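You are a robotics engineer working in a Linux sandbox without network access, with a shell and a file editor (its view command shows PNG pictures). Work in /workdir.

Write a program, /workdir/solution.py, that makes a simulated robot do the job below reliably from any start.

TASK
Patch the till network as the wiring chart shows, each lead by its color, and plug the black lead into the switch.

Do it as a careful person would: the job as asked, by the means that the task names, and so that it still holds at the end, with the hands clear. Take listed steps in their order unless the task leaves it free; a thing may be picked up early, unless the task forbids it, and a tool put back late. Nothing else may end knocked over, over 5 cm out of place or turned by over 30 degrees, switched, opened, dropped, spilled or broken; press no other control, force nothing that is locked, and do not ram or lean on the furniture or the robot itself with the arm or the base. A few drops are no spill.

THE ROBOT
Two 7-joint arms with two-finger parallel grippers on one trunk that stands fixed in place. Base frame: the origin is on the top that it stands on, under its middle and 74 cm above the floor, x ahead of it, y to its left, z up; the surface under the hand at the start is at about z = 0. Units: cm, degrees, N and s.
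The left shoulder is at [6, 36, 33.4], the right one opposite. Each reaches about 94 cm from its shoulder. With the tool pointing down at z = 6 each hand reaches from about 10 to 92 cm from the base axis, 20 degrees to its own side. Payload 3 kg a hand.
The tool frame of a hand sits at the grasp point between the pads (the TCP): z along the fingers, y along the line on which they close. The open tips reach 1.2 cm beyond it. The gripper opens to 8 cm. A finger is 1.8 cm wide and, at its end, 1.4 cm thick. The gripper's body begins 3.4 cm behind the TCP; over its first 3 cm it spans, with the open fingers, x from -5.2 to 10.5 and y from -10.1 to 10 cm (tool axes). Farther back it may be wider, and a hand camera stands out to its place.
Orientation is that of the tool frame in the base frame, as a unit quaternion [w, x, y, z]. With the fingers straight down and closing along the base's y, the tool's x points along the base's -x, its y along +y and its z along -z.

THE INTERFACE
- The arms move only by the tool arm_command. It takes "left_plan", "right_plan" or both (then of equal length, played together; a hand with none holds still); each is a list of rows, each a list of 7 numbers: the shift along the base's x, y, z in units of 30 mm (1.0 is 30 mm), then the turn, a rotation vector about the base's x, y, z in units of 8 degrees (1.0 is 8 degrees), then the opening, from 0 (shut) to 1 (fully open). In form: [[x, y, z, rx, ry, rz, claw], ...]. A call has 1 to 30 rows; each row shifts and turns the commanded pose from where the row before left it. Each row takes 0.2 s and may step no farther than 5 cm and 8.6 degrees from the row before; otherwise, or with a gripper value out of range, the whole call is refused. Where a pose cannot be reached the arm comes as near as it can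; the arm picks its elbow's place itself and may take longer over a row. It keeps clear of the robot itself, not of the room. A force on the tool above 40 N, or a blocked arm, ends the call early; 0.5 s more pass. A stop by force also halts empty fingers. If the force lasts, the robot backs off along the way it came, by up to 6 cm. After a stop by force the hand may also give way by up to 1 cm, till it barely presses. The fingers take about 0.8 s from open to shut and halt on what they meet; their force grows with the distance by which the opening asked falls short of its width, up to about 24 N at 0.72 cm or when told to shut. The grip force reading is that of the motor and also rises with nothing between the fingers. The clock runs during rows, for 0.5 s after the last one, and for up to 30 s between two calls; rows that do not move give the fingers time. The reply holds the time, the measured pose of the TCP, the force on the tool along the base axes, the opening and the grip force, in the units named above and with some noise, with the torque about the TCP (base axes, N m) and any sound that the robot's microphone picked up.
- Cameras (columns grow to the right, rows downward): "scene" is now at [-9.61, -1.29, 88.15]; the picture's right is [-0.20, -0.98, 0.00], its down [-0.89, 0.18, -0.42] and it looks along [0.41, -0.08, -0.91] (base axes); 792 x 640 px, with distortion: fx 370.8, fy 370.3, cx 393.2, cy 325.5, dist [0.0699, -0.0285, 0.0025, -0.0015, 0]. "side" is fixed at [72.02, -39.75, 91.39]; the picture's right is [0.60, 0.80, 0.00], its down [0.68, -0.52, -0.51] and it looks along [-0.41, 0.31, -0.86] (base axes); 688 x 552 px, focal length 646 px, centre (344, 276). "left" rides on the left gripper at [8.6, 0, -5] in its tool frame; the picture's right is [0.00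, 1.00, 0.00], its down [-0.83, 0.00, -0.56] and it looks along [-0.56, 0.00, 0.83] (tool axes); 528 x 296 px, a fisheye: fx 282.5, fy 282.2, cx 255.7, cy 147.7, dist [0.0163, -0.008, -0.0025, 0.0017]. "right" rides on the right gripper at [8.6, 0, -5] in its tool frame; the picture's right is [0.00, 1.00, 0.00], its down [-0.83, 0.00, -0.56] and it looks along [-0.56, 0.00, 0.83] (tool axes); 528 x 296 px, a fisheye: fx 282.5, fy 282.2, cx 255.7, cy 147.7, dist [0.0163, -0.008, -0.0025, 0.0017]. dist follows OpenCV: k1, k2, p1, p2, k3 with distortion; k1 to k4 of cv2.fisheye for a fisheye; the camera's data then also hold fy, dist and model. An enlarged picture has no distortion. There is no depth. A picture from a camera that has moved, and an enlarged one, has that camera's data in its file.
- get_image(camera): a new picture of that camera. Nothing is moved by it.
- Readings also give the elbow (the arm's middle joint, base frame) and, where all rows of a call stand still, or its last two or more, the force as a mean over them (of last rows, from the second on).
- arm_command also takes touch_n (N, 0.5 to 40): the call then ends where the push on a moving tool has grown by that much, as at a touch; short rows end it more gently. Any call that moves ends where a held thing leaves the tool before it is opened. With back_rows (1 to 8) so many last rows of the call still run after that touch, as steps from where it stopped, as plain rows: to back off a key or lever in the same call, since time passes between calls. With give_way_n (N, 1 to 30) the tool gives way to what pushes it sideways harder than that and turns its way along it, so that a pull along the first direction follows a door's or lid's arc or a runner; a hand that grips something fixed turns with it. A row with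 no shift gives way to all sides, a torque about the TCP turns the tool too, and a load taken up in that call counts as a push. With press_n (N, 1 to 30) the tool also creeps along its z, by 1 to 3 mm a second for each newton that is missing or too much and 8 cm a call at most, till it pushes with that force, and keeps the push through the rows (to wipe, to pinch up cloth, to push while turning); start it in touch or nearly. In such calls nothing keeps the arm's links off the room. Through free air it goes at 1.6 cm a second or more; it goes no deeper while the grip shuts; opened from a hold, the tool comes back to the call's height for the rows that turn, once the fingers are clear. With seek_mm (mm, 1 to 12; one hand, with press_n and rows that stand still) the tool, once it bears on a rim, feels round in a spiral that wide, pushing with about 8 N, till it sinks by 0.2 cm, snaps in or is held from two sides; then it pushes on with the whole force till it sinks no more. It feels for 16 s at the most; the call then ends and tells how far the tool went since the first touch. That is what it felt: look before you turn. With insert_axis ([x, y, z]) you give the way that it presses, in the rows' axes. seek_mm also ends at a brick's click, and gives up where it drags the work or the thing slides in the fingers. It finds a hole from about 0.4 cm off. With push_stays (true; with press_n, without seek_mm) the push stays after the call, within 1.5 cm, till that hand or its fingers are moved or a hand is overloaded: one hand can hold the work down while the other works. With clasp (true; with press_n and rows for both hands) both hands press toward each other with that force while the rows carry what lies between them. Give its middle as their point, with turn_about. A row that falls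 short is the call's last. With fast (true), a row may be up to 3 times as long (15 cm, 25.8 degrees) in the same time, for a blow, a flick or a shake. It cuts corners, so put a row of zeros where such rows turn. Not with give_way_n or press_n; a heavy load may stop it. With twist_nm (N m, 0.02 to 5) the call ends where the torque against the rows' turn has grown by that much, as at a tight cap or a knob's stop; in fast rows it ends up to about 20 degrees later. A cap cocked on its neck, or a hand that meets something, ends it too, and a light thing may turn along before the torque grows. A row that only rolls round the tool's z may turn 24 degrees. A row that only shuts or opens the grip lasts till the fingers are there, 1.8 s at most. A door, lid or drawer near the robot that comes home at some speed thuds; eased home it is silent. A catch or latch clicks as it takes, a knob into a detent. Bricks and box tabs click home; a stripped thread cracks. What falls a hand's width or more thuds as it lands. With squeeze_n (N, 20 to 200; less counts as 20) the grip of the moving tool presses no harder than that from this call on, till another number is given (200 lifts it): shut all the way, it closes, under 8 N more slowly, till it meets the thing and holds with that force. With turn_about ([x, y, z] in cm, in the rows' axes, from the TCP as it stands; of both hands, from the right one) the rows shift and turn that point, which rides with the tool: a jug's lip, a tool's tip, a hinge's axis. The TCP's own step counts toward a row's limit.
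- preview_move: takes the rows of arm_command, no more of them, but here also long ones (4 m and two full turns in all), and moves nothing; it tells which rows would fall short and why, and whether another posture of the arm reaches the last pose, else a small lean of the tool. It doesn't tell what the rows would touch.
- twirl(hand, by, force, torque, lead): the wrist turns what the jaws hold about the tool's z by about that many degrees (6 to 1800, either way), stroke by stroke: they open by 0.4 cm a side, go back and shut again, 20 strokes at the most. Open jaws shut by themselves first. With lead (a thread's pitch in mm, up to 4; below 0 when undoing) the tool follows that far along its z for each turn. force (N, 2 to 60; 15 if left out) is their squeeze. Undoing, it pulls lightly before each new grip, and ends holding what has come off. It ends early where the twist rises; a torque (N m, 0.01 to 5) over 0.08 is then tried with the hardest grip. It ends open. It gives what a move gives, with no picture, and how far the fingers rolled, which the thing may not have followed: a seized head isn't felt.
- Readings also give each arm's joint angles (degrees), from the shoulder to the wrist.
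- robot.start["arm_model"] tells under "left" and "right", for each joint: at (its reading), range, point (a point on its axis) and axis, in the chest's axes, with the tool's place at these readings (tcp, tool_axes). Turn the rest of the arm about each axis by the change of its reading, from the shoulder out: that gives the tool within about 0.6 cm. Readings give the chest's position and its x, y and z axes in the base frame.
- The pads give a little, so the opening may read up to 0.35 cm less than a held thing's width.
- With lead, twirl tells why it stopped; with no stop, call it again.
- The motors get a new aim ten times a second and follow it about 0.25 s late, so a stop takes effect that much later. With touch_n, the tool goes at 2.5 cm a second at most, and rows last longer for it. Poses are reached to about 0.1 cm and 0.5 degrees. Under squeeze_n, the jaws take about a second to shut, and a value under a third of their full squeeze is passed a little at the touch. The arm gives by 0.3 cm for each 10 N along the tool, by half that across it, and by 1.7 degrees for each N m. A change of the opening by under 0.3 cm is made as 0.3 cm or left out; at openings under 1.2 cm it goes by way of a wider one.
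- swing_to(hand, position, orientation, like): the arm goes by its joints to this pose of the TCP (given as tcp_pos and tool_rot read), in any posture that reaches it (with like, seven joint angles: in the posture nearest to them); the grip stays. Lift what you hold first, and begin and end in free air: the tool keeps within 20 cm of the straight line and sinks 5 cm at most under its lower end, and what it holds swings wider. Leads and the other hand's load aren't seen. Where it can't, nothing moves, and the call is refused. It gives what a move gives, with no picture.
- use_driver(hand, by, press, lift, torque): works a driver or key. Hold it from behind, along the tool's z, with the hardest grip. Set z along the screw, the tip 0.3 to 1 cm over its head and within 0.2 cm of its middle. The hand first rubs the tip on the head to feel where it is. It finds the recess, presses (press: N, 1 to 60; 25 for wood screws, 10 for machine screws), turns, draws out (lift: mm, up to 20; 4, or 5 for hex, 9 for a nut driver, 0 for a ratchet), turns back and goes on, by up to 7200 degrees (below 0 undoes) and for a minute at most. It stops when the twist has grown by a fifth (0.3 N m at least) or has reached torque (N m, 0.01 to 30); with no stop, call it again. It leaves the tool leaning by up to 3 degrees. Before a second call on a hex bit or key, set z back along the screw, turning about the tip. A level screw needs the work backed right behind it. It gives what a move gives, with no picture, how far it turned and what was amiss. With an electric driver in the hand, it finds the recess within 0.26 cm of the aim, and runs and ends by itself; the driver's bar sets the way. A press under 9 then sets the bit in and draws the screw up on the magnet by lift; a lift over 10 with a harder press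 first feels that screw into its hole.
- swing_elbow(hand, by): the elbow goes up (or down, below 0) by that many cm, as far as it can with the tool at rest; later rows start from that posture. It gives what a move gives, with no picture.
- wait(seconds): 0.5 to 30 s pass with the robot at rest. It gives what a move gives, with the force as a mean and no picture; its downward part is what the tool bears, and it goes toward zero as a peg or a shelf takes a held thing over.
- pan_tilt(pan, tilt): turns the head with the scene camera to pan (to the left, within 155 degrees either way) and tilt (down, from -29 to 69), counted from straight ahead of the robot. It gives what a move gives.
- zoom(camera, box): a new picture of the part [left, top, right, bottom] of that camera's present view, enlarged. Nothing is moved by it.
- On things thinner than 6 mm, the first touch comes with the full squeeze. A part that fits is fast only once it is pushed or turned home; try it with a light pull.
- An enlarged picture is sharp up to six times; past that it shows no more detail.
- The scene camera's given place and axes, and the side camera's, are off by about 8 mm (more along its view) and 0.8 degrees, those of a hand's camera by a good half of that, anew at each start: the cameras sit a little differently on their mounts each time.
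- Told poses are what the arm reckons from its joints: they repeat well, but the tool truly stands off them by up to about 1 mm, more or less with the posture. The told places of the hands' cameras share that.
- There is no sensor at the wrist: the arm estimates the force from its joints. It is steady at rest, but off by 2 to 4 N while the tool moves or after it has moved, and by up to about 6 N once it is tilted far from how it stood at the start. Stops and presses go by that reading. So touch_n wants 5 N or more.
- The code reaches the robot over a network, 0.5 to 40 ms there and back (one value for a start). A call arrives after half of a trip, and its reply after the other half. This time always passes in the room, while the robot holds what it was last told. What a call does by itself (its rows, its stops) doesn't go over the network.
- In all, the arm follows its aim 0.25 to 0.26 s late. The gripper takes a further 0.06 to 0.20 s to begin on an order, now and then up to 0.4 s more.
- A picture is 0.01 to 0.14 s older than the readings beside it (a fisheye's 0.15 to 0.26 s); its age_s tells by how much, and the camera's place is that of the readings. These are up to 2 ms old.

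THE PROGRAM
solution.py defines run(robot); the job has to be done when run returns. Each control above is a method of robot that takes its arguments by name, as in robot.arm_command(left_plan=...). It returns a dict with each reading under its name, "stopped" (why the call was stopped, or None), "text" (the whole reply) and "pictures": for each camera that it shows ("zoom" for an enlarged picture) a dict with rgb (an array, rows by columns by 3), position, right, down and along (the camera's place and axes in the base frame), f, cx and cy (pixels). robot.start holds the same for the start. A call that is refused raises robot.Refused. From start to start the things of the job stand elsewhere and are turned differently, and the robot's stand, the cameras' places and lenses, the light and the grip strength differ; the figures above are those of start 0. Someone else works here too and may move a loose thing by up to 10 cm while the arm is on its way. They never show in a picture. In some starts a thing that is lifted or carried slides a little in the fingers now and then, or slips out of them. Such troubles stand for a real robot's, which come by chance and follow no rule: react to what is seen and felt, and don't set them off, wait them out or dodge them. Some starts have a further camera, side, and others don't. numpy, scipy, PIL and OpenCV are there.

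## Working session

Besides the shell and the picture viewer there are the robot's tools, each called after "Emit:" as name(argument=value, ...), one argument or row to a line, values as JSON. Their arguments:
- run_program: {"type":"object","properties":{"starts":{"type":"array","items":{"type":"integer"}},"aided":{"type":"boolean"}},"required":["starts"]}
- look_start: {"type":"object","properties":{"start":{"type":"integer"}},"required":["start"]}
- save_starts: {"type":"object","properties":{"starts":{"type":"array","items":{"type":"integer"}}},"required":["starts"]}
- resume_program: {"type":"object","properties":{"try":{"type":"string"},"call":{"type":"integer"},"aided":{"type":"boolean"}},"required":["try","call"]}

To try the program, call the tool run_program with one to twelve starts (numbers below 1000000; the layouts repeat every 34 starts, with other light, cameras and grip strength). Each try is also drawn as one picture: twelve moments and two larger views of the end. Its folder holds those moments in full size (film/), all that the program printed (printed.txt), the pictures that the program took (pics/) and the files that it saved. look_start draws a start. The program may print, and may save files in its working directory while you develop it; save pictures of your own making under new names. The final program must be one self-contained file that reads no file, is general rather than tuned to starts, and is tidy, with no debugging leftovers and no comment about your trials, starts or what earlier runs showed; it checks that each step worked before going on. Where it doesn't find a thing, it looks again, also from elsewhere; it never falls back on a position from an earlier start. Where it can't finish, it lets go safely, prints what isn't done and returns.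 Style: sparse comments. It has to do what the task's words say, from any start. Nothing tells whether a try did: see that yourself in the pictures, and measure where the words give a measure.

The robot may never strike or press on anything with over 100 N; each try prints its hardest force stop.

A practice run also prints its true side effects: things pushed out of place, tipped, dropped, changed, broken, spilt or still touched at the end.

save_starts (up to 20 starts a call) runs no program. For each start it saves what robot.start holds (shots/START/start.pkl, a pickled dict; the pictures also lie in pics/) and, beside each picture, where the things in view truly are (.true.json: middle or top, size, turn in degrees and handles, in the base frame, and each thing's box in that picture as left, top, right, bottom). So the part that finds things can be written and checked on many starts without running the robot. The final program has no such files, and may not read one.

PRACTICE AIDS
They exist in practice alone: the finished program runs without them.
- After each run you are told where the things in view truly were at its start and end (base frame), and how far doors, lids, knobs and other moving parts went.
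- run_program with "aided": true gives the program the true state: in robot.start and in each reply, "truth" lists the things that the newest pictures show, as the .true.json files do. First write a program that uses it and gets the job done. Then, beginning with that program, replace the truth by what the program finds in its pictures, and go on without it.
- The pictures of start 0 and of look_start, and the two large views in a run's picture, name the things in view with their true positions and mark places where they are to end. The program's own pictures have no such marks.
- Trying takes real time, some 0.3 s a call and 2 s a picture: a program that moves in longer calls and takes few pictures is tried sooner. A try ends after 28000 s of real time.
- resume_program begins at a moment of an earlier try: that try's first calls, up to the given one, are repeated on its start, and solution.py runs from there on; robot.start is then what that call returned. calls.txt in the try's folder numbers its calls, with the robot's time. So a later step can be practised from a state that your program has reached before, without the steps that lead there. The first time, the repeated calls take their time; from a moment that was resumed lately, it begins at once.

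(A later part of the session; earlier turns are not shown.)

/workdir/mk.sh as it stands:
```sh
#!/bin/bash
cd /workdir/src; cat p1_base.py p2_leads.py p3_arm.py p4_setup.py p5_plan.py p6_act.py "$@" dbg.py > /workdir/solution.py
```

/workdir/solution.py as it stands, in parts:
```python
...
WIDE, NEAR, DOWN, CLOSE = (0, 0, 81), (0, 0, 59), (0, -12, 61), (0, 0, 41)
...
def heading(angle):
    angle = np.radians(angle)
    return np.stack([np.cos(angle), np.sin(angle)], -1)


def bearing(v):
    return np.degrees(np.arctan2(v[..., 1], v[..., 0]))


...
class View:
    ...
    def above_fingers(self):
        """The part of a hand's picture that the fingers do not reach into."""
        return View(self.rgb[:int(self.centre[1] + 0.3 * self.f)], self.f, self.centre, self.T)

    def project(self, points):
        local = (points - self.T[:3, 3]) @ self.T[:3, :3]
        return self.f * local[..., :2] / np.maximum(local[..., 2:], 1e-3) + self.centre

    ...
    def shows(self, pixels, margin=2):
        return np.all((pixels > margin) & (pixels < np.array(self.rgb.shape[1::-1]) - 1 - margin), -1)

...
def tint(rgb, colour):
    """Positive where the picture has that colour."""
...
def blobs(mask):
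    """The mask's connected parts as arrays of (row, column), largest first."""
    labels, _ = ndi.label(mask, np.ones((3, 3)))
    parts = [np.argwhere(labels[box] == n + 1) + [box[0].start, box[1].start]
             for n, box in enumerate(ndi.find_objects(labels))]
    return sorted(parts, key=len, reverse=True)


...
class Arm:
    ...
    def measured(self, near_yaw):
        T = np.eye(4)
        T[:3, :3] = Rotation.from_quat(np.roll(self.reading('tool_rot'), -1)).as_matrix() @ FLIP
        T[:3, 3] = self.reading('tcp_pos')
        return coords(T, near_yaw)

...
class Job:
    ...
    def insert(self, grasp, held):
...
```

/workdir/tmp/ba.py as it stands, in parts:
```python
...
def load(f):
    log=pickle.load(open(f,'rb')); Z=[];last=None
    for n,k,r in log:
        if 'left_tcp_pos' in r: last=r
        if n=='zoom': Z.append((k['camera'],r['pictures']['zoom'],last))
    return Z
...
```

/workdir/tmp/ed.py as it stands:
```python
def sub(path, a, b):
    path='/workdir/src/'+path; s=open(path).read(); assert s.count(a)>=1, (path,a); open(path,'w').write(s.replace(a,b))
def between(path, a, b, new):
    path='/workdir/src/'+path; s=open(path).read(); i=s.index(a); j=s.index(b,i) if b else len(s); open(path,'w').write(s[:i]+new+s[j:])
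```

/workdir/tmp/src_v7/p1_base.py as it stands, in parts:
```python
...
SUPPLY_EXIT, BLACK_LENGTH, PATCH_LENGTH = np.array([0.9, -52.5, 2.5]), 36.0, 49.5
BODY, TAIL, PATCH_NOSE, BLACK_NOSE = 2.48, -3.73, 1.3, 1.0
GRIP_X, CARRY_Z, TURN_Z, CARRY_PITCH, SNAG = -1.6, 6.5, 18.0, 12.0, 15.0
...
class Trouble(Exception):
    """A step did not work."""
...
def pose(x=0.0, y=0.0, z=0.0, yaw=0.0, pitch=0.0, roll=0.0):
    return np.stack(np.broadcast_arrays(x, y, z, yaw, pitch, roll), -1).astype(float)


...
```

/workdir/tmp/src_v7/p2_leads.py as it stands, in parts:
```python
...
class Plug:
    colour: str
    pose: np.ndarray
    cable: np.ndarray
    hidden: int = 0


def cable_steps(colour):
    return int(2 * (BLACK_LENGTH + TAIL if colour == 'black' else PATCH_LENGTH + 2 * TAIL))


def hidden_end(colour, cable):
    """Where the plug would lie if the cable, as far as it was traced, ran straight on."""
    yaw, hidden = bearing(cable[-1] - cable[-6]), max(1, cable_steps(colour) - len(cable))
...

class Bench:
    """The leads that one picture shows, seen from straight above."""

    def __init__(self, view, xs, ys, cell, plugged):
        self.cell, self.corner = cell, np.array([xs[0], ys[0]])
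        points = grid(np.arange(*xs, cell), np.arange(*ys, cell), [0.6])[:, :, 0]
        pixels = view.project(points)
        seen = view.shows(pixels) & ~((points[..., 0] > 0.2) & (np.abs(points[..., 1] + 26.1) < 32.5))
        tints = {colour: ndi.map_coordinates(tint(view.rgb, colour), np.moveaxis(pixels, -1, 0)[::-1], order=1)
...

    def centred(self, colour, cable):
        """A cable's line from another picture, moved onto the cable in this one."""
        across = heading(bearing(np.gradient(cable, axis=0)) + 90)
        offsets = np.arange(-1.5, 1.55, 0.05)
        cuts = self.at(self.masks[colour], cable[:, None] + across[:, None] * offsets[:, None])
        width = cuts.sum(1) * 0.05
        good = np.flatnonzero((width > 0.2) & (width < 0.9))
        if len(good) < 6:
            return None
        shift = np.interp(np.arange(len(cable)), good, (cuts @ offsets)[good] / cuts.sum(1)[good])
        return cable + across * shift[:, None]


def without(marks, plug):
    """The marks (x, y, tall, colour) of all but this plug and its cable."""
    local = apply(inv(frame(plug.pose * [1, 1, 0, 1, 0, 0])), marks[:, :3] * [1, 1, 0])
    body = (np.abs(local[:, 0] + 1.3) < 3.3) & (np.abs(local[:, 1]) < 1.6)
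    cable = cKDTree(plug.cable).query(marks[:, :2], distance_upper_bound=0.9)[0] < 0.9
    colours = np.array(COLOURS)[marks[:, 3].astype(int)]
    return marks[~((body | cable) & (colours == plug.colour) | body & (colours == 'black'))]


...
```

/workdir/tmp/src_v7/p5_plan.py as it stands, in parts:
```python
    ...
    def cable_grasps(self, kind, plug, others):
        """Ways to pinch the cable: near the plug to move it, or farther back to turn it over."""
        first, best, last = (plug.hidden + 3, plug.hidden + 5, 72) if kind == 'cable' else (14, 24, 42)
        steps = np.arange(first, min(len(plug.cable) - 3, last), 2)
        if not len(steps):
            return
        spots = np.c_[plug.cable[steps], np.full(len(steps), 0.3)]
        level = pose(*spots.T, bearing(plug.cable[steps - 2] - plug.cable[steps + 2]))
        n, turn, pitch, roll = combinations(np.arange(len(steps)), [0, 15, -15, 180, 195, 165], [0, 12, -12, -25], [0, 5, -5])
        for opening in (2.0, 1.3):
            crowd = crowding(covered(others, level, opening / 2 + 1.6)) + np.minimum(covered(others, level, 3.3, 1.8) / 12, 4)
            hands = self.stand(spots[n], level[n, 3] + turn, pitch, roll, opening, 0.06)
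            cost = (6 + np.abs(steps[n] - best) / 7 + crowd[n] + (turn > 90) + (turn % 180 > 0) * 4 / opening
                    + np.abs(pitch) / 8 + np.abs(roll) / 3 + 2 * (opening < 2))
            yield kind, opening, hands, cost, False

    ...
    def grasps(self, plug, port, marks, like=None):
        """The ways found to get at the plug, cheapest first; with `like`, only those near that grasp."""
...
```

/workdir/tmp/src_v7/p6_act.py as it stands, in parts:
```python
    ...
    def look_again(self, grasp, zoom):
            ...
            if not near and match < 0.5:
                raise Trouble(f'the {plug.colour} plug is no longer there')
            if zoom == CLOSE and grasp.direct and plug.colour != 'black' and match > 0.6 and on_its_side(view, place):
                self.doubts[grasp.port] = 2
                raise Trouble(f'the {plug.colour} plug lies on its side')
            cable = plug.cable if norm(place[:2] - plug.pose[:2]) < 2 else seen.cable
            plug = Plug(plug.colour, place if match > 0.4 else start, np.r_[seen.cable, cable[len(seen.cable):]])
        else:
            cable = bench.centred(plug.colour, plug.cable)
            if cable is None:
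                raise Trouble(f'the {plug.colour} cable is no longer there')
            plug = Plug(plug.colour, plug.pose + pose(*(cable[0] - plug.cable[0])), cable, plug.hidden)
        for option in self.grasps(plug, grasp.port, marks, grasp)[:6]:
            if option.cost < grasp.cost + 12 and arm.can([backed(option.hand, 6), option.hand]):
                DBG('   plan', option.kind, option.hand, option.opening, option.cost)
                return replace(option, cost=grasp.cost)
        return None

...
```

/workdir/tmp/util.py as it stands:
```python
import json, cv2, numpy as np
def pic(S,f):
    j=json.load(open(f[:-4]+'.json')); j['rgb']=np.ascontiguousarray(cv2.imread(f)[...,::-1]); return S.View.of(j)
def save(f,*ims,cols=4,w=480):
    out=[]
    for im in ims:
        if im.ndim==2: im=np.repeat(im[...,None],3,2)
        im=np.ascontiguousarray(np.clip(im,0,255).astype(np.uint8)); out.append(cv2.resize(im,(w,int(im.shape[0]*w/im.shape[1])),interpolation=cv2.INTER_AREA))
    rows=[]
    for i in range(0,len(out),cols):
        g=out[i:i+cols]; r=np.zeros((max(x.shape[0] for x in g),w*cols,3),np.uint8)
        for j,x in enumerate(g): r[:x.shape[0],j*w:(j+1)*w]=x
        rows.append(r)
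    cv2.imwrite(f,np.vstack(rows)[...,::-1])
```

```bash
cd /workdir && ./mk.sh && cat > tmp/t_cab.py <<'E'
import sys,pickle,glob; sys.path.insert(0,'tmp'); sys.path.insert(0,'.')
from util import *
import solution as S
from solution import *
print=S._print
CABLE=0.55
def follow(view, colour, cable):
    across = np.c_[heading(bearing(np.gradient(cable, axis=0)) + 90), np.zeros(len(cable))]
    line, offsets = np.c_[cable, np.full(len(cable), 0.3)], np.arange(-3, 3.01, 0.02)
    pixels = view.project(line[:, None] + across[:, None] * offsets[:, None])
    cuts = ndi.map_coordinates(tint(view.rgb, colour), np.moveaxis(pixels, -1, 0)[::-1], order=1, cval=1) > 0
    found = []
    for n, (cut, shown) in enumerate(zip(cuts, view.shows(pixels))):
        runs = [run[:, 1] for run in blobs(cut[None]) if 12 < len(run) < 90 and shown[run[:, 1]].all()]
        if runs:
            run = offsets[min(runs, key=lambda run: abs(offsets[run].mean()))]
            found.append((n, run.mean(), np.ptp(run) + 0.02))
    if len(found) < 6:
        return None
    steps, shift, width = np.transpose(found); steps = steps.astype(int)
    middles = line[steps] + across[steps] * shift[:, None]
    ray = middles - view.T[:3, 3]
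    normal = np.cross(ray, np.gradient(middles, axis=0)); normal/=norm(normal,axis=1,keepdims=True)
    seen = width * np.abs(np.sum(normal * across[steps], 1))
    return steps, shift, seen, view.T[2,3] + ray[:,2]*CABLE/seen
if __name__=='__main__':
  for f in sorted(glob.glob('tmp/lib/cab_*.pkl')):
    for s in pickle.load(open(f,'rb')):
        v=View(s['rgb'],s['f'],s['centre'],s['T']).above_fingers()
        r=follow(v,s['colour'],s['cable'])
        k=norm(s['cable']-s['hand'][:2],axis=1).argmin()
        if r is None: print(f[12:-4],s['call'],'none'); continue
        steps,shift,seen,z=r; m=np.abs(steps-k)<=3
        print(f[12:-4],s['call'],s['kind'],s['colour'],'C' if s['zoom']==CLOSE else 'D',len(steps),k,'shift',np.round(np.median(shift[m]),2) if m.any() else '', 'seen',np.round(np.median(seen[m]),3) if m.any() else '','z',np.round(z[m],1))
E
python3 tmp/t_cab.py 2>&1 | cut -c1-130
```

```text
024_start12 76 slide yellow D 27 5 shift -0.1 seen 0.513 z [-0.4 -0.4 -1.  -0.9 -0.9 -0.8 -1.5]
024_start12 79 slide yellow C 17 5 shift -0.29 seen 0.506 z [-0.6 -0.6 -0.6 -0.5 -0.5 -0.8 -0.8]
024_start12 281 cable black D 52 5 shift 0.03 seen 0.4 z [-6.4]
024_start12 284 none
024_start12 331 cable black D 44 5 shift 0.08 seen 0.42 z [-6.4 -6.4 -5.2 -4.2 -4.2]
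024_start12 334 cable black C 8 5 shift 0.1 seen 0.26 z [-12.8]
024_start13 167 cable red D 43 49 shift 0.12 seen 0.5 z [-1.4 -1.4 -1.5 -1.5 -0.7 -0.7 -1.5]
024_start13 170 cable red C 22 49 shift 0.02 seen 0.499 z [-0.9 -0.8 -0.8 -0.9 -0.9 -0.9 -1.1]
024_start13 300 cable green D 43 19 shift -0.14 seen 0.52 z [-0.1 -0.7 -0.7 -0.  -0.7 -0.8 -0.9]
024_start13 303 cable green C 23 17 shift 0.03 seen 0.519 z [-0.4 -0.4 -0.4 -0.4 -0.5 -0.4  0.1]
024_start13 390 turn green D 38 24 shift  seen  z []
024_start13 392 turn green C 15 24 shift  seen  z []
024_start13 401 cable green D 29 5 shift -2.58 seen 0.843 z [-2.4  0.4  3.8  6.3  8.3  8.3  8.3]
024_start13 411 cable green D 23 5 shift -1.91 seen 0.674 z [2.6 3.1 3.5 3.7 3.5 3.8 4.2]
024_start13 414 cable green C 14 3 shift 0.36 seen 0.756 z [6.3 5.7 4.9 2.7 3.1 3.1 3.4]
024_start13 433 cable green D 15 5 shift  seen  z []
024_start13 435 none
024_start13 445 cable green D 22 13 shift -2.77 seen 0.472 z [  3.   -2.6 -22.9]
024_start13 448 cable green C 11 4 shift -1.04 seen 0.651 z [1.7 2.1 1.9 2.5 2.5 2.5 2.8]
024_start13 460 cable green D 27 5 shift -2.75 seen 0.515 z [-6.8 -9.2 -6.4 -0.9  3.1  5.   6.1]
024_start13 470 cable green D 20 5 shift -1.8 seen 0.62 z [1.9 1.5 2.1 2.6 2.7 3.3 3.3]
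024_start13 473 cable green C 10 3 shift 0.22 seen 0.657 z [6.5 4.9 1.4 1.7 2.2 2.6 2.9]
024_start13 493 cable green D 28 5 shift -0.69 seen 0.826 z [5.6 5.8 5.8 6.1 6.4 6.2 6.5]
024_start13 495 cable green C 7 5 shift -0.05 seen 1.433 z [7.6 6.9]
024_start13 505 cable green D 30 5 shift -0.78 seen 0.606 z [1.6 1.  1.4 1.9 2.4 2.5 3. ]
024_start13 508 cable green C 16 5 shift -0.23 seen 0.699 z [2.2 2.2 2.4 2.7 2.9 3.1 3.1]
024_start13 527 cable green D 20 11 shift 0.59 seen 0.786 z [2.5 7.5]
024_start13 529 cable green C 9 11 shift  seen  z []
024_start13 539 cable green D 28 13 shift -2.16 seen 0.711 z [3.7 4.  4.2 4.2 4.5 4.6 4.8]
024_start13 542 cable green C 16 7 shift 0.89 seen 0.719 z [2.2 2.4 2.7 2.9 3.  3.1 3.2]
024_start13 562 turn green D 38 28 shift  seen  z []
024_start13 564 turn green C 11 30 shift  seen  z []
024_start13 574 cable green D 32 3 shift -1.58 seen 0.738 z [3.9 4.3 4.7 4.7 5.  5.5 5.4]
024_start13 576 cable green C 9 5 shift 2.29 seen 1.238 z [6.9 7.2 6.6 5.5 3.9]
024_start13 586 cable green D 30 9 shift -1.69 seen 0.663 z [2.8 2.7 3.2 3.2 3.2 3.6 3.5]
024_start13 589 cable green C 17 9 shift 0.41 seen 0.777 z [3.  2.9 3.2 3.6 3.6 3.8 3.7]
024_start13 608 turn green D 71 16 shift 2.72 seen 0.576 z [3.1 2.3 1.4 1.  1.  0.4 0.5]
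024_start13 611 turn green C 40 16 shift 2.87 seen 0.268 z [ -9.8 -11.3 -11.1  -9.5  -9.6  -8.2]
024_start13 686 turn green D 24 20 shift 1.75 seen 0.731 z [4.7 4.9 4.7 4.6 4.1 4.  3.6]
024_start13 689 turn green C 22 22 shift -0.66 seen 0.787 z [  4.1   4.    3.8   3.7   2.8   2.9 -15.1]
024_start4 105 cable yellow D 53 49 shift -0.05 seen 0.518 z [-1.7 -1.7 -1.6 -0.8 -0.8 -0.8 -0.8]
024_start4 108 cable yellow C 24 49 shift -0.02 seen 0.512 z [-1.  -1.  -1.  -0.5 -0.5 -0.6 -0.6]
024_start4 189 cable red D 38 17 shift 0.05 seen 0.5 z [-1.4 -1.4 -1.4 -0.7 -1.4 -0.7 -0.7]
024_start4 192 cable red C 29 17 shift 0.03 seen 0.5 z [-0.3 -1.3 -0.8 -0.8 -0.8 -0.4 -0.9]
024_start4 250 cable green D 38 17 shift -0.14 seen 0.498 z [-1.5 -1.5 -1.4 -2.2 -1.4 -1.5 -1.5]
024_start4 253 cable green C 22 17 shift -0.02 seen 0.498 z [-0.9 -0.9 -0.8 -0.8 -1.4 -0.9 -1. ]
024_start4 285 turn green D 45 24 shift 0.09 seen 0.519 z [-0.7 -0.7 -0.7 -0.7 -0.7 -0.7 -0.7]
024_start4 288 turn green C 22 24 shift 0.01 seen 0.52 z [-0.4 -0.4 -0.4  0.1  0.1  0.1 -0.4]
024_start4 323 turn green D 35 18 shift 0.03 seen 0.52 z [-1.4 -0.7 -0.7 -0.7 -1.4 -1.4 -0.7]
024_start4 326 turn green C 22 18 shift -0.02 seen 0.5 z [-0.8 -0.8 -0.8 -0.8 -0.8 -0.9 -0.8]
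024_start4 378 cable green D 48 31 shift 0.02 seen 0.5 z [-1.6 -0.8 -1.6 -1.6 -1.6 -1.6 -1.5]
024_start4 381 cable green C 24 31 shift 0.02 seen 0.5 z [-1.  -1.  -0.4 -0.4 -0.9 -0.9 -0.9]
024_start4 413 turn green D 45 34 shift -0.19 seen 0.475 z [-2.4 -2.4 -2.4 -2.4 -1.7 -2.6 -2.4]
024_start4 416 turn green C 27 32 shift -0.1 seen 0.494 z [-0.8 -1.1 -0.6 -1.  -0.7 -0.8 -0.5]
024_start4 477 cable green D 44 23 shift -0.01 seen 0.496 z [-1.7 -2.5 -2.4 -2.4 -1.6 -1.6 -1.7]
024_start4 480 cable green C 24 23 shift 0.04 seen 0.497 z [-0.6 -1.  -1.  -1.  -1.  -1.1 -1.1]
024_start4 526 cable green D 21 3 shift 0.02 seen 0.52 z [-0.  -0.7 -0.7 -1.5 -0.7 -1.4 -1.4]
024_start4 529 cable green C 15 3 shift -0.02 seen 0.519 z [-0.4 -0.4 -0.8 -0.9 -0.4 -0.4 -0.4]
024_start4 549 cable green D 29 3 shift -0.04 seen 0.5 z [ 5.1 -1.6 -1.6 -1.6 -2.4 -2.4 -2.4]
024_start4 552 cable green C 17 3 shift 0.0 seen 0.5 z [ 4.2  0.1 -1.  -1.  -1.  -1.  -1. ]
024_start4 572 cable green D 23 5 shift -0.02 seen 0.499 z [-1.5 -1.5 -2.2 -2.2 -1.4 -1.4 -1.4]
024_start4 575 cable green C 15 3 shift -0.01 seen 0.518 z [-0.6 -0.4 -0.8 -0.8 -0.4 -0.4 -0.4]
024_start4 595 cable green D 24 5 shift 0.0 seen 0.5 z [-0.7 -1.4 -1.4 -0.7 -1.4 -1.4 -1.4]
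024_start4 598 cable green C 15 3 shift -0.02 seen 0.5 z [-0.4 -0.4 -0.9 -0.9 -0.8 -0.9 -0.8]
024_start4 618 cable green D 31 5 shift 0.01 seen 0.48 z [-2.4 -1.6 -1.6 -2.4 -2.4 -2.4 -2.4]
024_start4 621 cable green C 19 5 shift 0.0 seen 0.5 z [-1. -1. -1. -1. -1. -1. -1.]
024_start4 641 cable green D 26 3 shift 0.17 seen 0.5 z [ 3.6 -1.4 -0.7 -1.4 -0.7 -1.4 -1.4]
024_start4 644 cable green C 13 3 shift 0.03 seen 0.519 z [ 2.9 -0.4 -0.4 -0.4 -0.4 -0.4 -0.8]
024_start4 664 cable green D 24 5 shift -0.07 seen 0.48 z [-2.2 -2.2 -2.2 -1.4 -1.4 -2.2 -1.4]
024_start4 667 cable green C 17 5 shift 0.01 seen 0.499 z [-0.9 -0.9 -0.4 -0.9 -0.8 -0.9 -0.8]
024_start4 687 cable green D 24 5 shift -0.04 seen 0.5 z [-0.7 -1.4 -1.4 -1.4 -0.7 -0.7 -1.4]
024_start4 690 cable green C 15 3 shift 0.02 seen 0.5 z [-0.8 -0.8 -0.4 -0.8 -0.4 -0.4 -0.8]
024_start4 710 cable green D 31 5 shift -0.03 seen 0.48 z [-2.4 -1.6 -2.4 -1.6 -2.4 -2.4 -2.4]
024_start4 713 cable green C 19 5 shift -0.02 seen 0.499 z [-1. -1. -1. -1. -1. -1. -1.]
024_start4 733 cable green D 21 3 shift 0.02 seen 0.5 z [-1.4 -1.4 -1.4 -1.4 -1.4 -1.4 -1.4]
024_start4 736 cable green C 13 3 shift 0.01 seen 0.5 z [-0.9 -0.8 -0.9 -0.9 -0.8 -0.4 -0.4]
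024_start4 756 cable green D 25 5 shift 0.19 seen 0.475 z [-1.8 -2.7 -2.7 -2.6 -1.8 -1.8 -2.6]
024_start4 759 cable green C 16 5 shift 0.07 seen 0.506 z [-0.8 -0.8 -0.8 -0.8 -1.3 -0.7 -0.7]
024_start4 779 cable green D 28 3 shift -0.06 seen 0.5 z [ 5.1 -2.4 -1.6 -1.6 -0.8 -1.6 -1.6]
024_start4 782 cable green C 15 3 shift 0.0 seen 0.499 z [ 3.9 -0.4 -1.5 -1.  -1.  -1.  -1. ]
024_start4 802 cable green D 21 3 shift -0.02 seen 0.48 z [-0.7 -2.2 -2.2 -1.4 -1.5 -2.2 -2.2]
024_start4 804 cable green C 13 3 shift -0.02 seen 0.5 z [-0.9 -0.8 -0.8 -0.8 -0.8 -0.8 -0.4]
029_start20 199 cable green D 36 13 shift -0.55 seen 0.518 z [-0.8 -0.1 -0.1 -0.8 -0.9  0.5 -0.8]
029_start20 202 cable green C 22 11 shift -0.02 seen 0.539 z [ 0.1 -0.4  0.   0.1  0.1  0.   0.5]
029_start20 233 turn green D 33 14 shift -2.88 seen 0.255 z [-20.7]
029_start20 235 none
029_start20 244 cable green D 22 11 shift  seen  z []
029_start20 246 none
029_start20 255 cable green D 6 3 shift -2.43 seen 0.624 z [ 1.3  3.   3.1 -5. ]
029_start20 275 turn green D 40 16 shift -2.8 seen 0.415 z [-8.  -8.  -6.7 -5.6 -4.5 -3.5 -3.6]
029_start20 277 turn green C 10 16 shift  seen  z []
029_start20 286 cable green D 40 15 shift -2.83 seen 0.355 z [ -9.4 -12.9 -11.2 -11.2  -9.6  -6.9  -5.7]
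029_start20 288 none
029_start20 298 cable green D 44 11 shift -1.42 seen 0.613 z [2.2 2.1 2.  2.  2.6 2.7 2.2]
029_start20 301 cable green C 24 9 shift 0.53 seen 0.666 z [2.4 2.4 2.4 2.4 2.4 2.4 2.7]
029_start20 314 cable green D 26 5 shift -0.91 seen 0.545 z [ 0.5 -0.2  0.2 -0.1  0.3  0.2  0.1]
029_start20 317 cable green C 16 5 shift 0.23 seen 0.599 z [0.8 1.1 1.1 1.1 1.7 2.  2.1]
029_start20 348 cable green D 8 5 shift  seen  z []
029_start20 357 cable green D 7 5 shift  seen  z []
029_start20 367 cable green D 10 7 shift  seen  z []
029_start20 369 none
029_start20 377 cable green D 17 3 shift -2.73 seen 0.534 z [  4.3  -0.3 -15.4]
029_start20 386 cable green D 7 5 shift  seen  z []
029_start20 396 cable green D 43 67 shift 0.02 seen 0.54 z [-0.  -0.  -0.  -0.   0.6 -0.   0.6]
029_start20 399 cable green C 21 67 shift 0.04 seen 0.615 z [1.5 1.6 1.6 1.6 1.3 1.3 1.3]
029_start21 77 cable yellow D 48 33 shift 0.0 seen 0.5 z [-2.3 -1.5 -1.5 -2.3 -1.5 -1.5 -2.3]
029_start21 80 cable yellow C 23 33 shift 0.0 seen 0.5 z [-0.9 -0.9 -0.9 -0.4 -0.9 -0.4 -0.4]
029_start21 162 cable red D 49 53 shift -0.19 seen 0.519 z [-1.3 -1.1 -0.9 -0.7 -0.7 -0.8 -0.1]
029_start21 165 cable red C 22 53 shift 0.01 seen 0.515 z [-1.2 -1.  -0.5 -0.5 -0.2 -0.7 -0.1]
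029_start21 235 cable green D 34 13 shift 0.03 seen 0.48 z [-1.5 -1.5 -2.3 -2.3 -2.3 -2.3 -2.3]
029_start21 238 cable green C 23 13 shift -0.04 seen 0.5 z [-0.9 -1.4 -0.9 -0.9 -0.9 -0.9 -0.9]
029_start22 76 slide red D 27 5 shift -0.2 seen 0.508 z [-1.2 -1.1 -1.1 -1.  -1.1 -1.1 -0.5]
029_start22 79 slide red C 15 5 shift -0.33 seen 0.503 z [-0.5 -0.4 -0.8 -0.7 -0.7 -0.7 -0.7]
029_start22 173 cable green D 35 13 shift -0.04 seen 0.5 z [-1.5 -1.5 -1.5 -1.5 -1.5 -1.5 -0.8]
029_start22 176 cable green C 23 13 shift 0.0 seen 0.499 z [-0.9 -0.9 -0.9 -0.9 -0.9 -0.9 -1. ]
029_start23 74 cable red D 40 17 shift -0.19 seen 0.52 z [-0.7 -0.7 -0.7 -0.8 -0.7 -1.5 -1.5]
029_start23 77 cable red C 22 17 shift 0.0 seen 0.5 z [-0.4 -0.9 -0.9 -0.9 -0.9 -0.9 -0.9]
029_start23 165 cable yellow D 42 21 shift 0.13 seen 0.519 z [-0.8 -0.8 -0.7 -0.7 -1.5 -1.5 -1.5]
029_start23 168 cable yellow C 23 21 shift 0.0 seen 0.5 z [-1.  -0.9 -0.9 -0.9 -0.9 -0.9 -0.9]
029_start25 76 cable red D 40 19 shift -0.07 seen 0.5 z [-1.5 -1.5 -1.5 -1.5 -0.9 -1.5 -0.8]
029_start25 79 cable red C 23 19 shift -0.04 seen 0.499 z [-0.9 -0.9 -0.9 -0.9 -0.9 -0.9 -0.9]
029_start25 152 cable green D 51 37 shift 0.22 seen 0.5 z [-0.8 -1.5 -1.5 -1.6 -1.6 -0.8 -0.9]
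029_start25 155 cable green C 25 37 shift -0.02 seen 0.5 z [-1.  -1.  -1.  -1.  -1.  -0.5 -0.7]
029_start26 97 cable yellow D 38 19 shift 0.2 seen 0.5 z [-0.7 -1.5 -1.5 -1.4 -1.4 -1.4 -1.4]
029_start26 100 cable yellow C 21 19 shift -0.02 seen 0.499 z [-0.8 -0.9 -0.8 -0.8 -0.9 -0.9 -0.9]
029_start26 210 slide red D 30 8 shift -0.02 seen 0.517 z [-0.7 -0.7 -1.4 -1.5 -0.8 -1.5 -0.8]
029_start26 212 slide red C 19 8 shift 0.14 seen 0.286 z [ -3.8  -6.9 -10.3 -13.2 -11.7 -10.3  -8. ]
029_start26 336 slide red D 31 11 shift -0.07 seen 0.473 z [-5.7 -4.9 -3.3 -2.  -2.1 -1.5 -1.5]
029_start26 338 slide red C 14 11 shift 0.05 seen 0.298 z [-15.8 -11.3  -7.3  -5.7  -5.1]
029_start26 359 slide red D 31 11 shift -0.02 seen 0.458 z [-5.6 -4.  -3.4 -2.7 -1.5 -1.5 -0.9]
029_start26 361 slide red C 11 10 shift 0.35 seen 0.235 z [-14.3 -11.7  -8.4]
029_start26 382 cable red D 39 21 shift -0.08 seen 0.5 z [-1.4 -0.7 -1.5 -1.4 -0.7 -1.4 -1.4]
029_start26 385 cable red C 21 21 shift 0.02 seen 0.5 z [-0.8 -0.4 -0.8 -0.8 -0.8 -0.4 -0.4]
029_start26 408 cable red D 39 37 shift 0.12 seen 0.496 z [-0.7 -1.4 -2.2 -3.1 -1.5 -3.1 -1.6]
029_start26 411 cable red C 21 39 shift -0.03 seen 0.507 z [-0.5 -0.9 -0.9 -0.9 -0.5 -0.1]
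029_start26 432 cable red D 51 51 shift -0.21 seen 0.515 z [-1.7 -0.9 -0.8 -1.4 -0.7 -0.1 -0.9]
029_start26 435 cable red C 20 51 shift 0.0 seen 0.518 z [-0.5 -0.  -0.4  0.1 -0.6 -0.8  0.1]
029_start26 484 cable red D 32 11 shift 0.16 seen 0.5 z [-1.5 -2.2 -1.4 -1.4 -1.4 -1.4 -1.5]
029_start26 487 cable red C 21 11 shift -0.02 seen 0.5 z [-0.9 -0.9 -0.8 -0.8 -0.8 -0.8 -0.8]
029_start30 79 cable red D 25 5 shift 0.04 seen 0.52 z [-0.7 -0.7 -0.7 -0.  -0.7 -0.7 -1.5]
029_start30 82 cable red C 16 5 shift -0.02 seen 0.52 z [-0.4 -0.4 -0.4 -0.4 -0.4 -0.8 -0.8]
029_start30 226 cable yellow D 45 31 shift 0.1 seen 0.5 z [-1.4 -0.7 -1.5 -1.4 -1.4 -2.2 -1.4]
029_start30 229 cable yellow C 22 31 shift -0.02 seen 0.5 z [-1.3 -0.4 -0.8 -0.8 -0.8 -0.8 -0.8]
029_start31 143 cable red D 53 23 shift 0.04 seen 0.54 z [-0.2 -0.1 -0.8 -0.1 -0.1 -0.1 -0.1]
029_start31 146 cable red C 24 23 shift 0.01 seen 0.52 z [ 0.  -0.5 -0.5  0.  -0.5 -0.5 -0.5]
029_start31 167 cable red D 34 11 shift 0.13 seen 0.538 z [-0.1 -0.1 -0.8 -0.8 -0.8 -0.1 -0.1]
029_start31 170 cable red C 22 11 shift -0.02 seen 0.539 z [0.  0.  0.  0.1 0.  0.  0. ]
029_start32 102 cable red D 39 17 shift -0.07 seen 0.519 z [-0.8 -0.8 -0.8 -0.8 -0.8 -0.8 -0.8]
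029_start32 105 cable red C 23 17 shift -0.01 seen 0.5 z [-1.  -1.  -0.9 -1.  -1.  -0.5 -0.6]
029_start7 78 cable red D 44 23 shift 0.18 seen 0.52 z [-0.7 -1.5 -1.5 -0.7 -0.7 -0.7 -1.5]
029_start7 81 cable red C 22 23 shift -0.01 seen 0.5 z [-0.9 -0.9 -0.9 -0.9 -0.9 -0.9 -1.4]
029_start7 199 cable green D 33 13 shift -0.51 seen 0.499 z [-1.5 -1.5 -1.5 -0.7 -2.3 -1.5 -1.5]
029_start7 202 cable green C 22 11 shift 0.0 seen 0.499 z [-0.9 -0.9 -0.9 -0.9 -0.9 -0.9 -0.5]
```

```bash
cd /workdir && cat tmp/ed.py && cat > tmp/e4.py <<'E'
import sys; sys.path.insert(0,'tmp')
from ed import *
sub('p1_base.py',"BODY, TAIL, PATCH_NOSE, BLACK_NOSE = 2.48, -3.73, 1.3, 1.0","BODY, TAIL, PATCH_NOSE, BLACK_NOSE, CABLE, FLAT = 2.48, -3.73, 1.3, 1.0, 0.5, 0.3")
sub('p2_leads.py',"""    hidden: int = 0

""","""    hidden: int = 0
    heights: np.ndarray = None

    @property
    def line(self):
        \"\"\"The cable with its heights; flat on the bench unless they were measured.\"\"\"
        return np.c_[self.cable, np.full(len(self.cable), FLAT) if self.heights is None else self.heights]

""")
s=open('src/p2_leads.py').read()
a=s.index('\n    def centred('); b=s.index('\n\ndef without(')
s=s[:a]+s[b:]
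s=s.replace('class Bench:','''def followed(view, plug):
    """The plug with its cable moved to where this picture shows it. Its width there tells how high it arches."""
    line, camera, offsets = plug.line, view.T[:3, 3], np.arange(-5, 5.01, 0.02)
    across = np.c_[heading(bearing(np.gradient(plug.cable, axis=0)) + 90), np.zeros(len(line))]
    pixels = view.project(line[:, None] + across[:, None] * offsets[:, None])
    cuts = ndi.map_coordinates(tint(view.rgb, plug.colour), np.moveaxis(pixels, -1, 0)[::-1], order=1, cval=1) > 0
    found = []
    for step, (cut, shown) in enumerate(zip(cuts, view.shows(pixels))):
        runs = [offsets[run[:, 1]] for run in blobs(cut[None]) if 12 < len(run) < 80 and shown[run[:, 1]].all()]
        if runs and step > plug.hidden:
            run = min(runs, key=lambda run: abs(run.mean()))
            found.append((step, run.mean(), np.ptp(run) + 0.02))
    if len(found) < 6:
        return None
    steps, shift, width = ndi.median_filter(np.transpose(found), (1, 5), mode='nearest')
    steps = steps.astype(int)
    rays = line[steps] + across[steps] * shift[:, None] - camera
    normals = np.cross(rays, np.gradient(rays, axis=0))
    width *= np.abs(np.sum(normals * across[steps], 1)) / norm(normals, axis=1)
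    heights = camera[2] + rays[:, 2] * CABLE / width
    heights = np.interp(heights, [0.9, 1.6, 8], [FLAT, 1.6, 8]) if plug.colour != 'black' else line[steps, 2]
    heights = ndi.gaussian_filter1d(heights, 1.5, mode='nearest')
    moves = camera + rays * ((heights - camera[2]) / rays[:, 2])[:, None] - line[steps]
    line += np.stack([np.interp(np.arange(len(line)), steps, move) for move in moves.T], 1)
    return replace(plug, pose=plug.pose + pose(*moves[0, :2]), cable=line[:, :2], heights=line[:, 2])


class Bench:''')
open('src/p2_leads.py','w').write(s)
between('p6_act.py',"            cable = bench.centred(plug.colour, plug.cable)","        for option in self.grasps(plug, grasp.port, marks, grasp)","""            plug = followed(view.above_fingers(), plug)
            if plug is None:
                raise Trouble(f'the {grasp.plug.colour} cable is no longer there')
""")
sub('p5_plan.py',"        spots = np.c_[plug.cable[steps], np.full(len(steps), 0.3)]\n","        spots = plug.line[steps]\n")
sub('p5_plan.py',"pitch, roll, opening, 0.06)\n            cost = (6 + np.abs(steps[n] - best) / 7 + crowd[n]","pitch, roll, opening, np.maximum(spots[n, 2] - 0.8, 0.06))\n            cost = (5.9 + np.abs(steps[n] - best) / 7 + spots[n, 2] / 3 + crowd[n]")
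E
python3 tmp/e4.py; sed -n '/^def followed/,/^class Bench/p' src/p2_leads.py | head -5; grep -n "followed" -B3 -A6 src/p6_act.py
cat > tmp/t_cab2.py <<'E'
import sys,pickle,glob; sys.path.insert(0,'tmp'); sys.path.insert(0,'.')
from util import *
import solution as S
from solution import *
print=S._print
ims=[]
for f in sorted(glob.glob('tmp/lib/cab_*.pkl')):
    for s in pickle.load(open(f,'rb')):
        v=View(s['rgb'],s['f'],s['centre'],s['T']).above_fingers()
        p=followed(v,Plug(s['colour'],s['pose'],s['cable'],s['hidden']))
        k=norm(s['cable']-s['hand'][:2],axis=1).argmin()
        if p is None: print(f[12:-4],s['call'],'none'); continue
        k2=norm(p.cable-s['hand'][:2],axis=1).argmin()
        d=norm(p.cable[k2]-s['cable'][k]); z=p.heights[k2]
        if z>0.35 or d>0.35: print(f[12:-4],s['call'],s['kind'],s['colour'],'C' if s['zoom']==CLOSE else 'D',k,k2,'moved',round(d,2),'z',p.heights[max(k2-4,0):k2+5].round(1))
E
./mk.sh; python3 tmp/t_cab2.py
```

```text
def sub(path, a, b):
    path='/workdir/src/'+path; s=open(path).read(); assert s.count(a)>=1, (path,a); open(path,'w').write(s.replace(a,b))
def between(path, a, b, new):
    path='/workdir/src/'+path; s=open(path).read(); i=s.index(a); j=s.index(b,i) if b else len(s); open(path,'w').write(s[:i]+new+s[j:])
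def followed(view, plug):
    """The plug with its cable moved to where this picture shows it. Its width there tells how high it arches."""
    line, camera, offsets = plug.line, view.T[:3, 3], np.arange(-5, 5.01, 0.02)
    across = np.c_[heading(bearing(np.gradient(plug.cable, axis=0)) + 90), np.zeros(len(line))]
    pixels = view.project(line[:, None] + across[:, None] * offsets[:, None])
83-            cable = plug.cable if norm(place[:2] - plug.pose[:2]) < 2 else seen.cable
84-            plug = Plug(plug.colour, place if match > 0.4 else start, np.r_[seen.cable, cable[len(seen.cable):]])
85-        else:
86:            plug = followed(view.above_fingers(), plug)
87-            if plug is None:
88-                raise Trouble(f'the {grasp.plug.colour} cable is no longer there')
89-        for option in self.grasps(plug, grasp.port, marks, grasp)[:6]:
90-            if option.cost < grasp.cost + 12 and arm.can([backed(option.hand, 6), option.hand]):
91-                DBG('   plan', option.kind, option.hand, option.opening, option.cost)
92-                return replace(option, cost=grasp.cost)
024_start12 284 none
024_start13 300 cable green D 19 19 moved 0.15 z [0.3 0.3 0.4 0.4 0.4 0.4 0.3 0.3 0.3]
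024_start13 390 turn green D 24 43 moved 2.88 z [1.2 2.3 3.7 4.8 5.3 5.2 4.6 3.4 2.1]
024_start13 392 turn green C 24 11 moved 2.44 z [5.2 5.2 5.2 5.2 5.2 5.2 4.9 4.5 4.4]
024_start13 401 cable green D 5 0 moved 2.61 z [8. 8. 8. 8. 8.]
024_start13 411 cable green D 5 13 moved 1.72 z [5.7 5.9 6.1 6.4 6.6 6.8 6.8 6.2 5.5]
024_start13 414 cable green C 3 14 moved 0.09 z [4.9 5.1 5.2 5.3 5.3 5.3 5.3 5.3 5.3]
024_start13 433 cable green D 5 0 moved 2.52 z [7.1 7.1 7.3 7.4 7.6]
024_start13 435 none
024_start13 445 cable green D 13 19 moved 2.05 z [6.6 6.  4.7 3.1 2.1 2.1 2.5 2.8 2.9]
024_start13 448 cable green C 4 5 moved 0.9 z [3.  3.1 3.3 3.4 3.6 3.7 3.9 4.  4.2]
024_start13 460 cable green D 5 0 moved 1.89 z [5.3 5.3 5.6 5.9 6.3]
024_start13 470 cable green D 5 7 moved 1.75 z [3.5 3.8 4.1 4.4 4.7 4.9 5.2 5.5 5.7]
024_start13 473 cable green C 3 7 moved 0.29 z [4.2 3.9 3.9 4.  4.2 4.4 4.6 4.6 4.6]
024_start13 493 cable green D 5 0 moved 1.28 z [6.6 6.6 6.7 6.8 6.9]
024_start13 495 none
024_start13 505 cable green D 5 10 moved 0.74 z [3.6 3.9 4.2 4.4 4.6 4.8 5.1 5.4 5.6]
024_start13 508 cable green C 5 15 moved 0.14 z [4.4 4.5 4.7 4.8 4.9 4.9 4.9 4.9 4.9]
024_start13 527 cable green D 11 9 moved 0.73 z [6.7 6.1 4.9 3.8 3.7 3.7 3.6 3.6 3.5]
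024_start13 529 cable green C 11 14 moved 0.6 z [1.5 1.5 1.5 1.5 1.4 1.4 1.4 1.4 1.4]
024_start13 539 cable green D 13 18 moved 1.87 z [5.7 5.8 5.7 5.2 4.6 4.  2.5 1.2 0.6]
024_start13 542 cable green C 7 15 moved 0.25 z [4.2 4.4 4.6 4.7 4.8 4.8 4.8 4.8 4.8]
024_start13 562 turn green D 28 49 moved 2.52 z [5.4 5.2 5.4 5.7 5.7 5.5 4.8 3.6 2.9]
024_start13 564 turn green C 30 50 moved 2.52 z [3.9 4.1 4.3 4.4 4.5 4.5 4.5 4.5 4.5]
024_start13 574 cable green D 3 0 moved 1.75 z [5.7 5.7 5.8 6.  6.2]
024_start13 576 none
024_start13 586 cable green D 9 15 moved 1.54 z [4.8 4.9 5.1 5.3 5.6 5.8 5.5 5.  4.4]
024_start13 589 cable green C 9 15 moved 0.3 z [4.4 4.5 4.5 4.1 3.2 2.  1.8 1.7 1.6]
024_start13 608 turn green D 16 36 moved 2.96 z [5.2 5.2 5.2 4.4 3.2 2.5 2.6 2.7 2.4]
024_start13 611 turn green C 16 29 moved 3.85 z [4.9 4.9 4.9 4.8 4.8 4.8 4.8 4.8 4.8]
024_start13 686 turn green D 20 15 moved 1.54 z [2.6 2.8 2.9 3.  3.1 3.8 4.7 5.5 5.8]
024_start13 689 turn green C 22 12 moved 0.26 z [0.9 1.7 2.1 2.6 3.1 3.1 3.2 3.3 3.9]
024_start4 105 cable yellow D 49 49 moved 0.07 z [0.3 0.3 0.3 0.4 0.4 0.4 0.4 0.4 0.3]
024_start4 285 turn green D 24 24 moved 0.1 z [0.3 0.3 0.4 0.4 0.4 0.4 0.4 0.4 0.4]
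024_start4 288 turn green C 24 24 moved 0.21 z [0.3 0.3 0.4 0.5 0.6 0.7 0.7 0.7 0.6]
024_start4 323 turn green D 18 18 moved 0.06 z [0.3 0.3 0.4 0.4 0.4 0.4 0.4 0.3 0.4]
024_start4 526 cable green D 3 3 moved 0.04 z [0.4 0.4 0.4 0.4 0.4 0.4 0.4 0.4]
024_start4 552 cable green C 3 3 moved 0.05 z [0.6 0.6 0.5 0.4 0.3 0.3 0.3 0.3]
029_start20 199 cable green D 13 13 moved 0.57 z [0.4 0.4 0.5 0.6 0.7 0.8 0.9 1.2 1.4]
029_start20 202 cable green C 11 10 moved 0.13 z [0.8 0.8 0.8 0.8 0.8 0.8 0.9 1.1 1.3]
029_start20 233 turn green D 14 7 moved 2.39 z [4.4 4.6 4.8 4.9 5.  4.9 4.9 4.9 4.9]
029_start20 235 turn green C 14 2 moved 2.45 z [5.2 5.2 5.2 5.2 5.2 5.2 5.1]
029_start20 244 cable green D 11 5 moved 2.39 z [2.9 3.2 3.6 4.1 4.5 4.8 5.  5.1 5.1]
029_start20 246 cable green C 11 0 moved 2.5 z [5.5 5.5 5.5 5.5 5.5]
029_start20 255 cable green D 3 0 moved 1.94 z [3.1 3.1 3.4 3.8 4.3]
029_start20 275 turn green D 16 10 moved 2.32 z [5.1 5.1 5.  4.9 4.8 4.6 4.6 4.5 4.5]
029_start20 277 turn green C 16 4 moved 2.3 z [5.2 5.2 5.2 5.2 5.1 5.1 5.  5.  5. ]
029_start20 286 cable green D 15 9 moved 2.34 z [4.9 4.9 4.9 4.8 4.7 4.6 4.5 4.5 4.5]
029_start20 288 cable green C 15 3 moved 2.41 z [5.1 5.1 5.1 5.1 5.1 5.1 5.1 5.1]
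029_start20 298 cable green D 11 15 moved 1.86 z [3.6 3.8 3.9 4.1 4.3 4.4 4.5 4.6 4.6]
029_start20 301 cable green C 9 16 moved 0.3 z [3.6 3.7 3.8 3.9 4.1 4.1 4.2 4.3 4.4]
029_start20 314 cable green D 5 3 moved 0.7 z [1.3 1.3 1.4 1.5 1.6 1.6 1.6 1.7]
029_start20 317 cable green C 5 2 moved 0.27 z [1.7 1.7 1.8 1.9 2.1 2.2 2.5]
029_start20 348 cable green D 5 7 moved 4.51 z [0.3 0.4 0.7 1.4 2.6 4.  5.2 5.8 5.9]
029_start20 357 cable green D 5 7 moved 4.59 z [0.5 0.5 0.5 0.9 1.8 3.2 4.6 5.5 5.9]
029_start20 367 cable green D 7 7 moved 3.57 z [5.6 5.8 5.9 5.8 5.5 4.8 3.7 2.4 1.4]
029_start20 369 none
029_start20 377 cable green D 3 5 moved 2.83 z [4.9 5.  5.2 5.5 5.7 6.  6.2 6.3 6.5]
029_start20 386 cable green D 5 7 moved 4.55 z [0.3 0.3 0.5 1.  2.  3.4 4.8 5.6 5.9]
029_start20 396 cable green D 67 69 moved 0.13 z [1.6 1.6 1.7 1.8 2.  2.1 2.3 2.4 2.7]
029_start20 399 cable green C 67 71 moved 0.17 z [2.5 2.4 2.3 2.3 2.4 2.6 2.7 2.8 2.9]
029_start21 162 cable red D 53 53 moved 0.19 z [0.3 0.3 0.3 0.3 0.4 0.4 0.4 0.4 0.4]
029_start23 74 cable red D 17 17 moved 0.2 z [0.4 0.4 0.4 0.4 0.4 0.4 0.4 0.4 0.4]
029_start23 165 cable yellow D 21 21 moved 0.13 z [0.4 0.4 0.4 0.4 0.4 0.4 0.3 0.4 0.4]
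029_start26 361 slide red C 10 10 moved 0.37 z [0.3 0.3 0.3 0.3 0.3 0.3 0.3 0.3 0.3]
029_start30 79 cable red D 5 5 moved 0.06 z [1.1 0.8 0.6 0.5 0.4 0.4 0.4 0.4 0.4]
029_start31 143 cable red D 23 22 moved 0.07 z [0.7 0.7 0.9 1.2 1.5 1.6 1.7 1.7 1.7]
029_start31 146 cable red C 23 23 moved 0.07 z [0.9 0.8 0.7 0.5 0.4 0.3 0.3 0.3 0.3]
029_start31 167 cable red D 11 10 moved 0.2 z [1.7 1.6 1.5 1.3 1.  0.9 1.  1.3 1.5]
029_start31 170 cable red C 11 10 moved 0.03 z [1.1 1.  1.  1.  1.  1.  1.  0.9 0.9]
029_start32 102 cable red D 17 17 moved 0.1 z [0.5 0.5 0.5 0.5 0.5 0.5 0.5 0.5 0.5]
029_start7 78 cable red D 23 23 moved 0.19 z [0.4 0.4 0.4 0.4 0.5 0.5 0.5 0.5 0.5]
029_start7 199 cable green D 13 13 moved 0.51 z [0.3 0.3 0.3 0.3 0.3 0.3 0.3 0.3 0.3]
```

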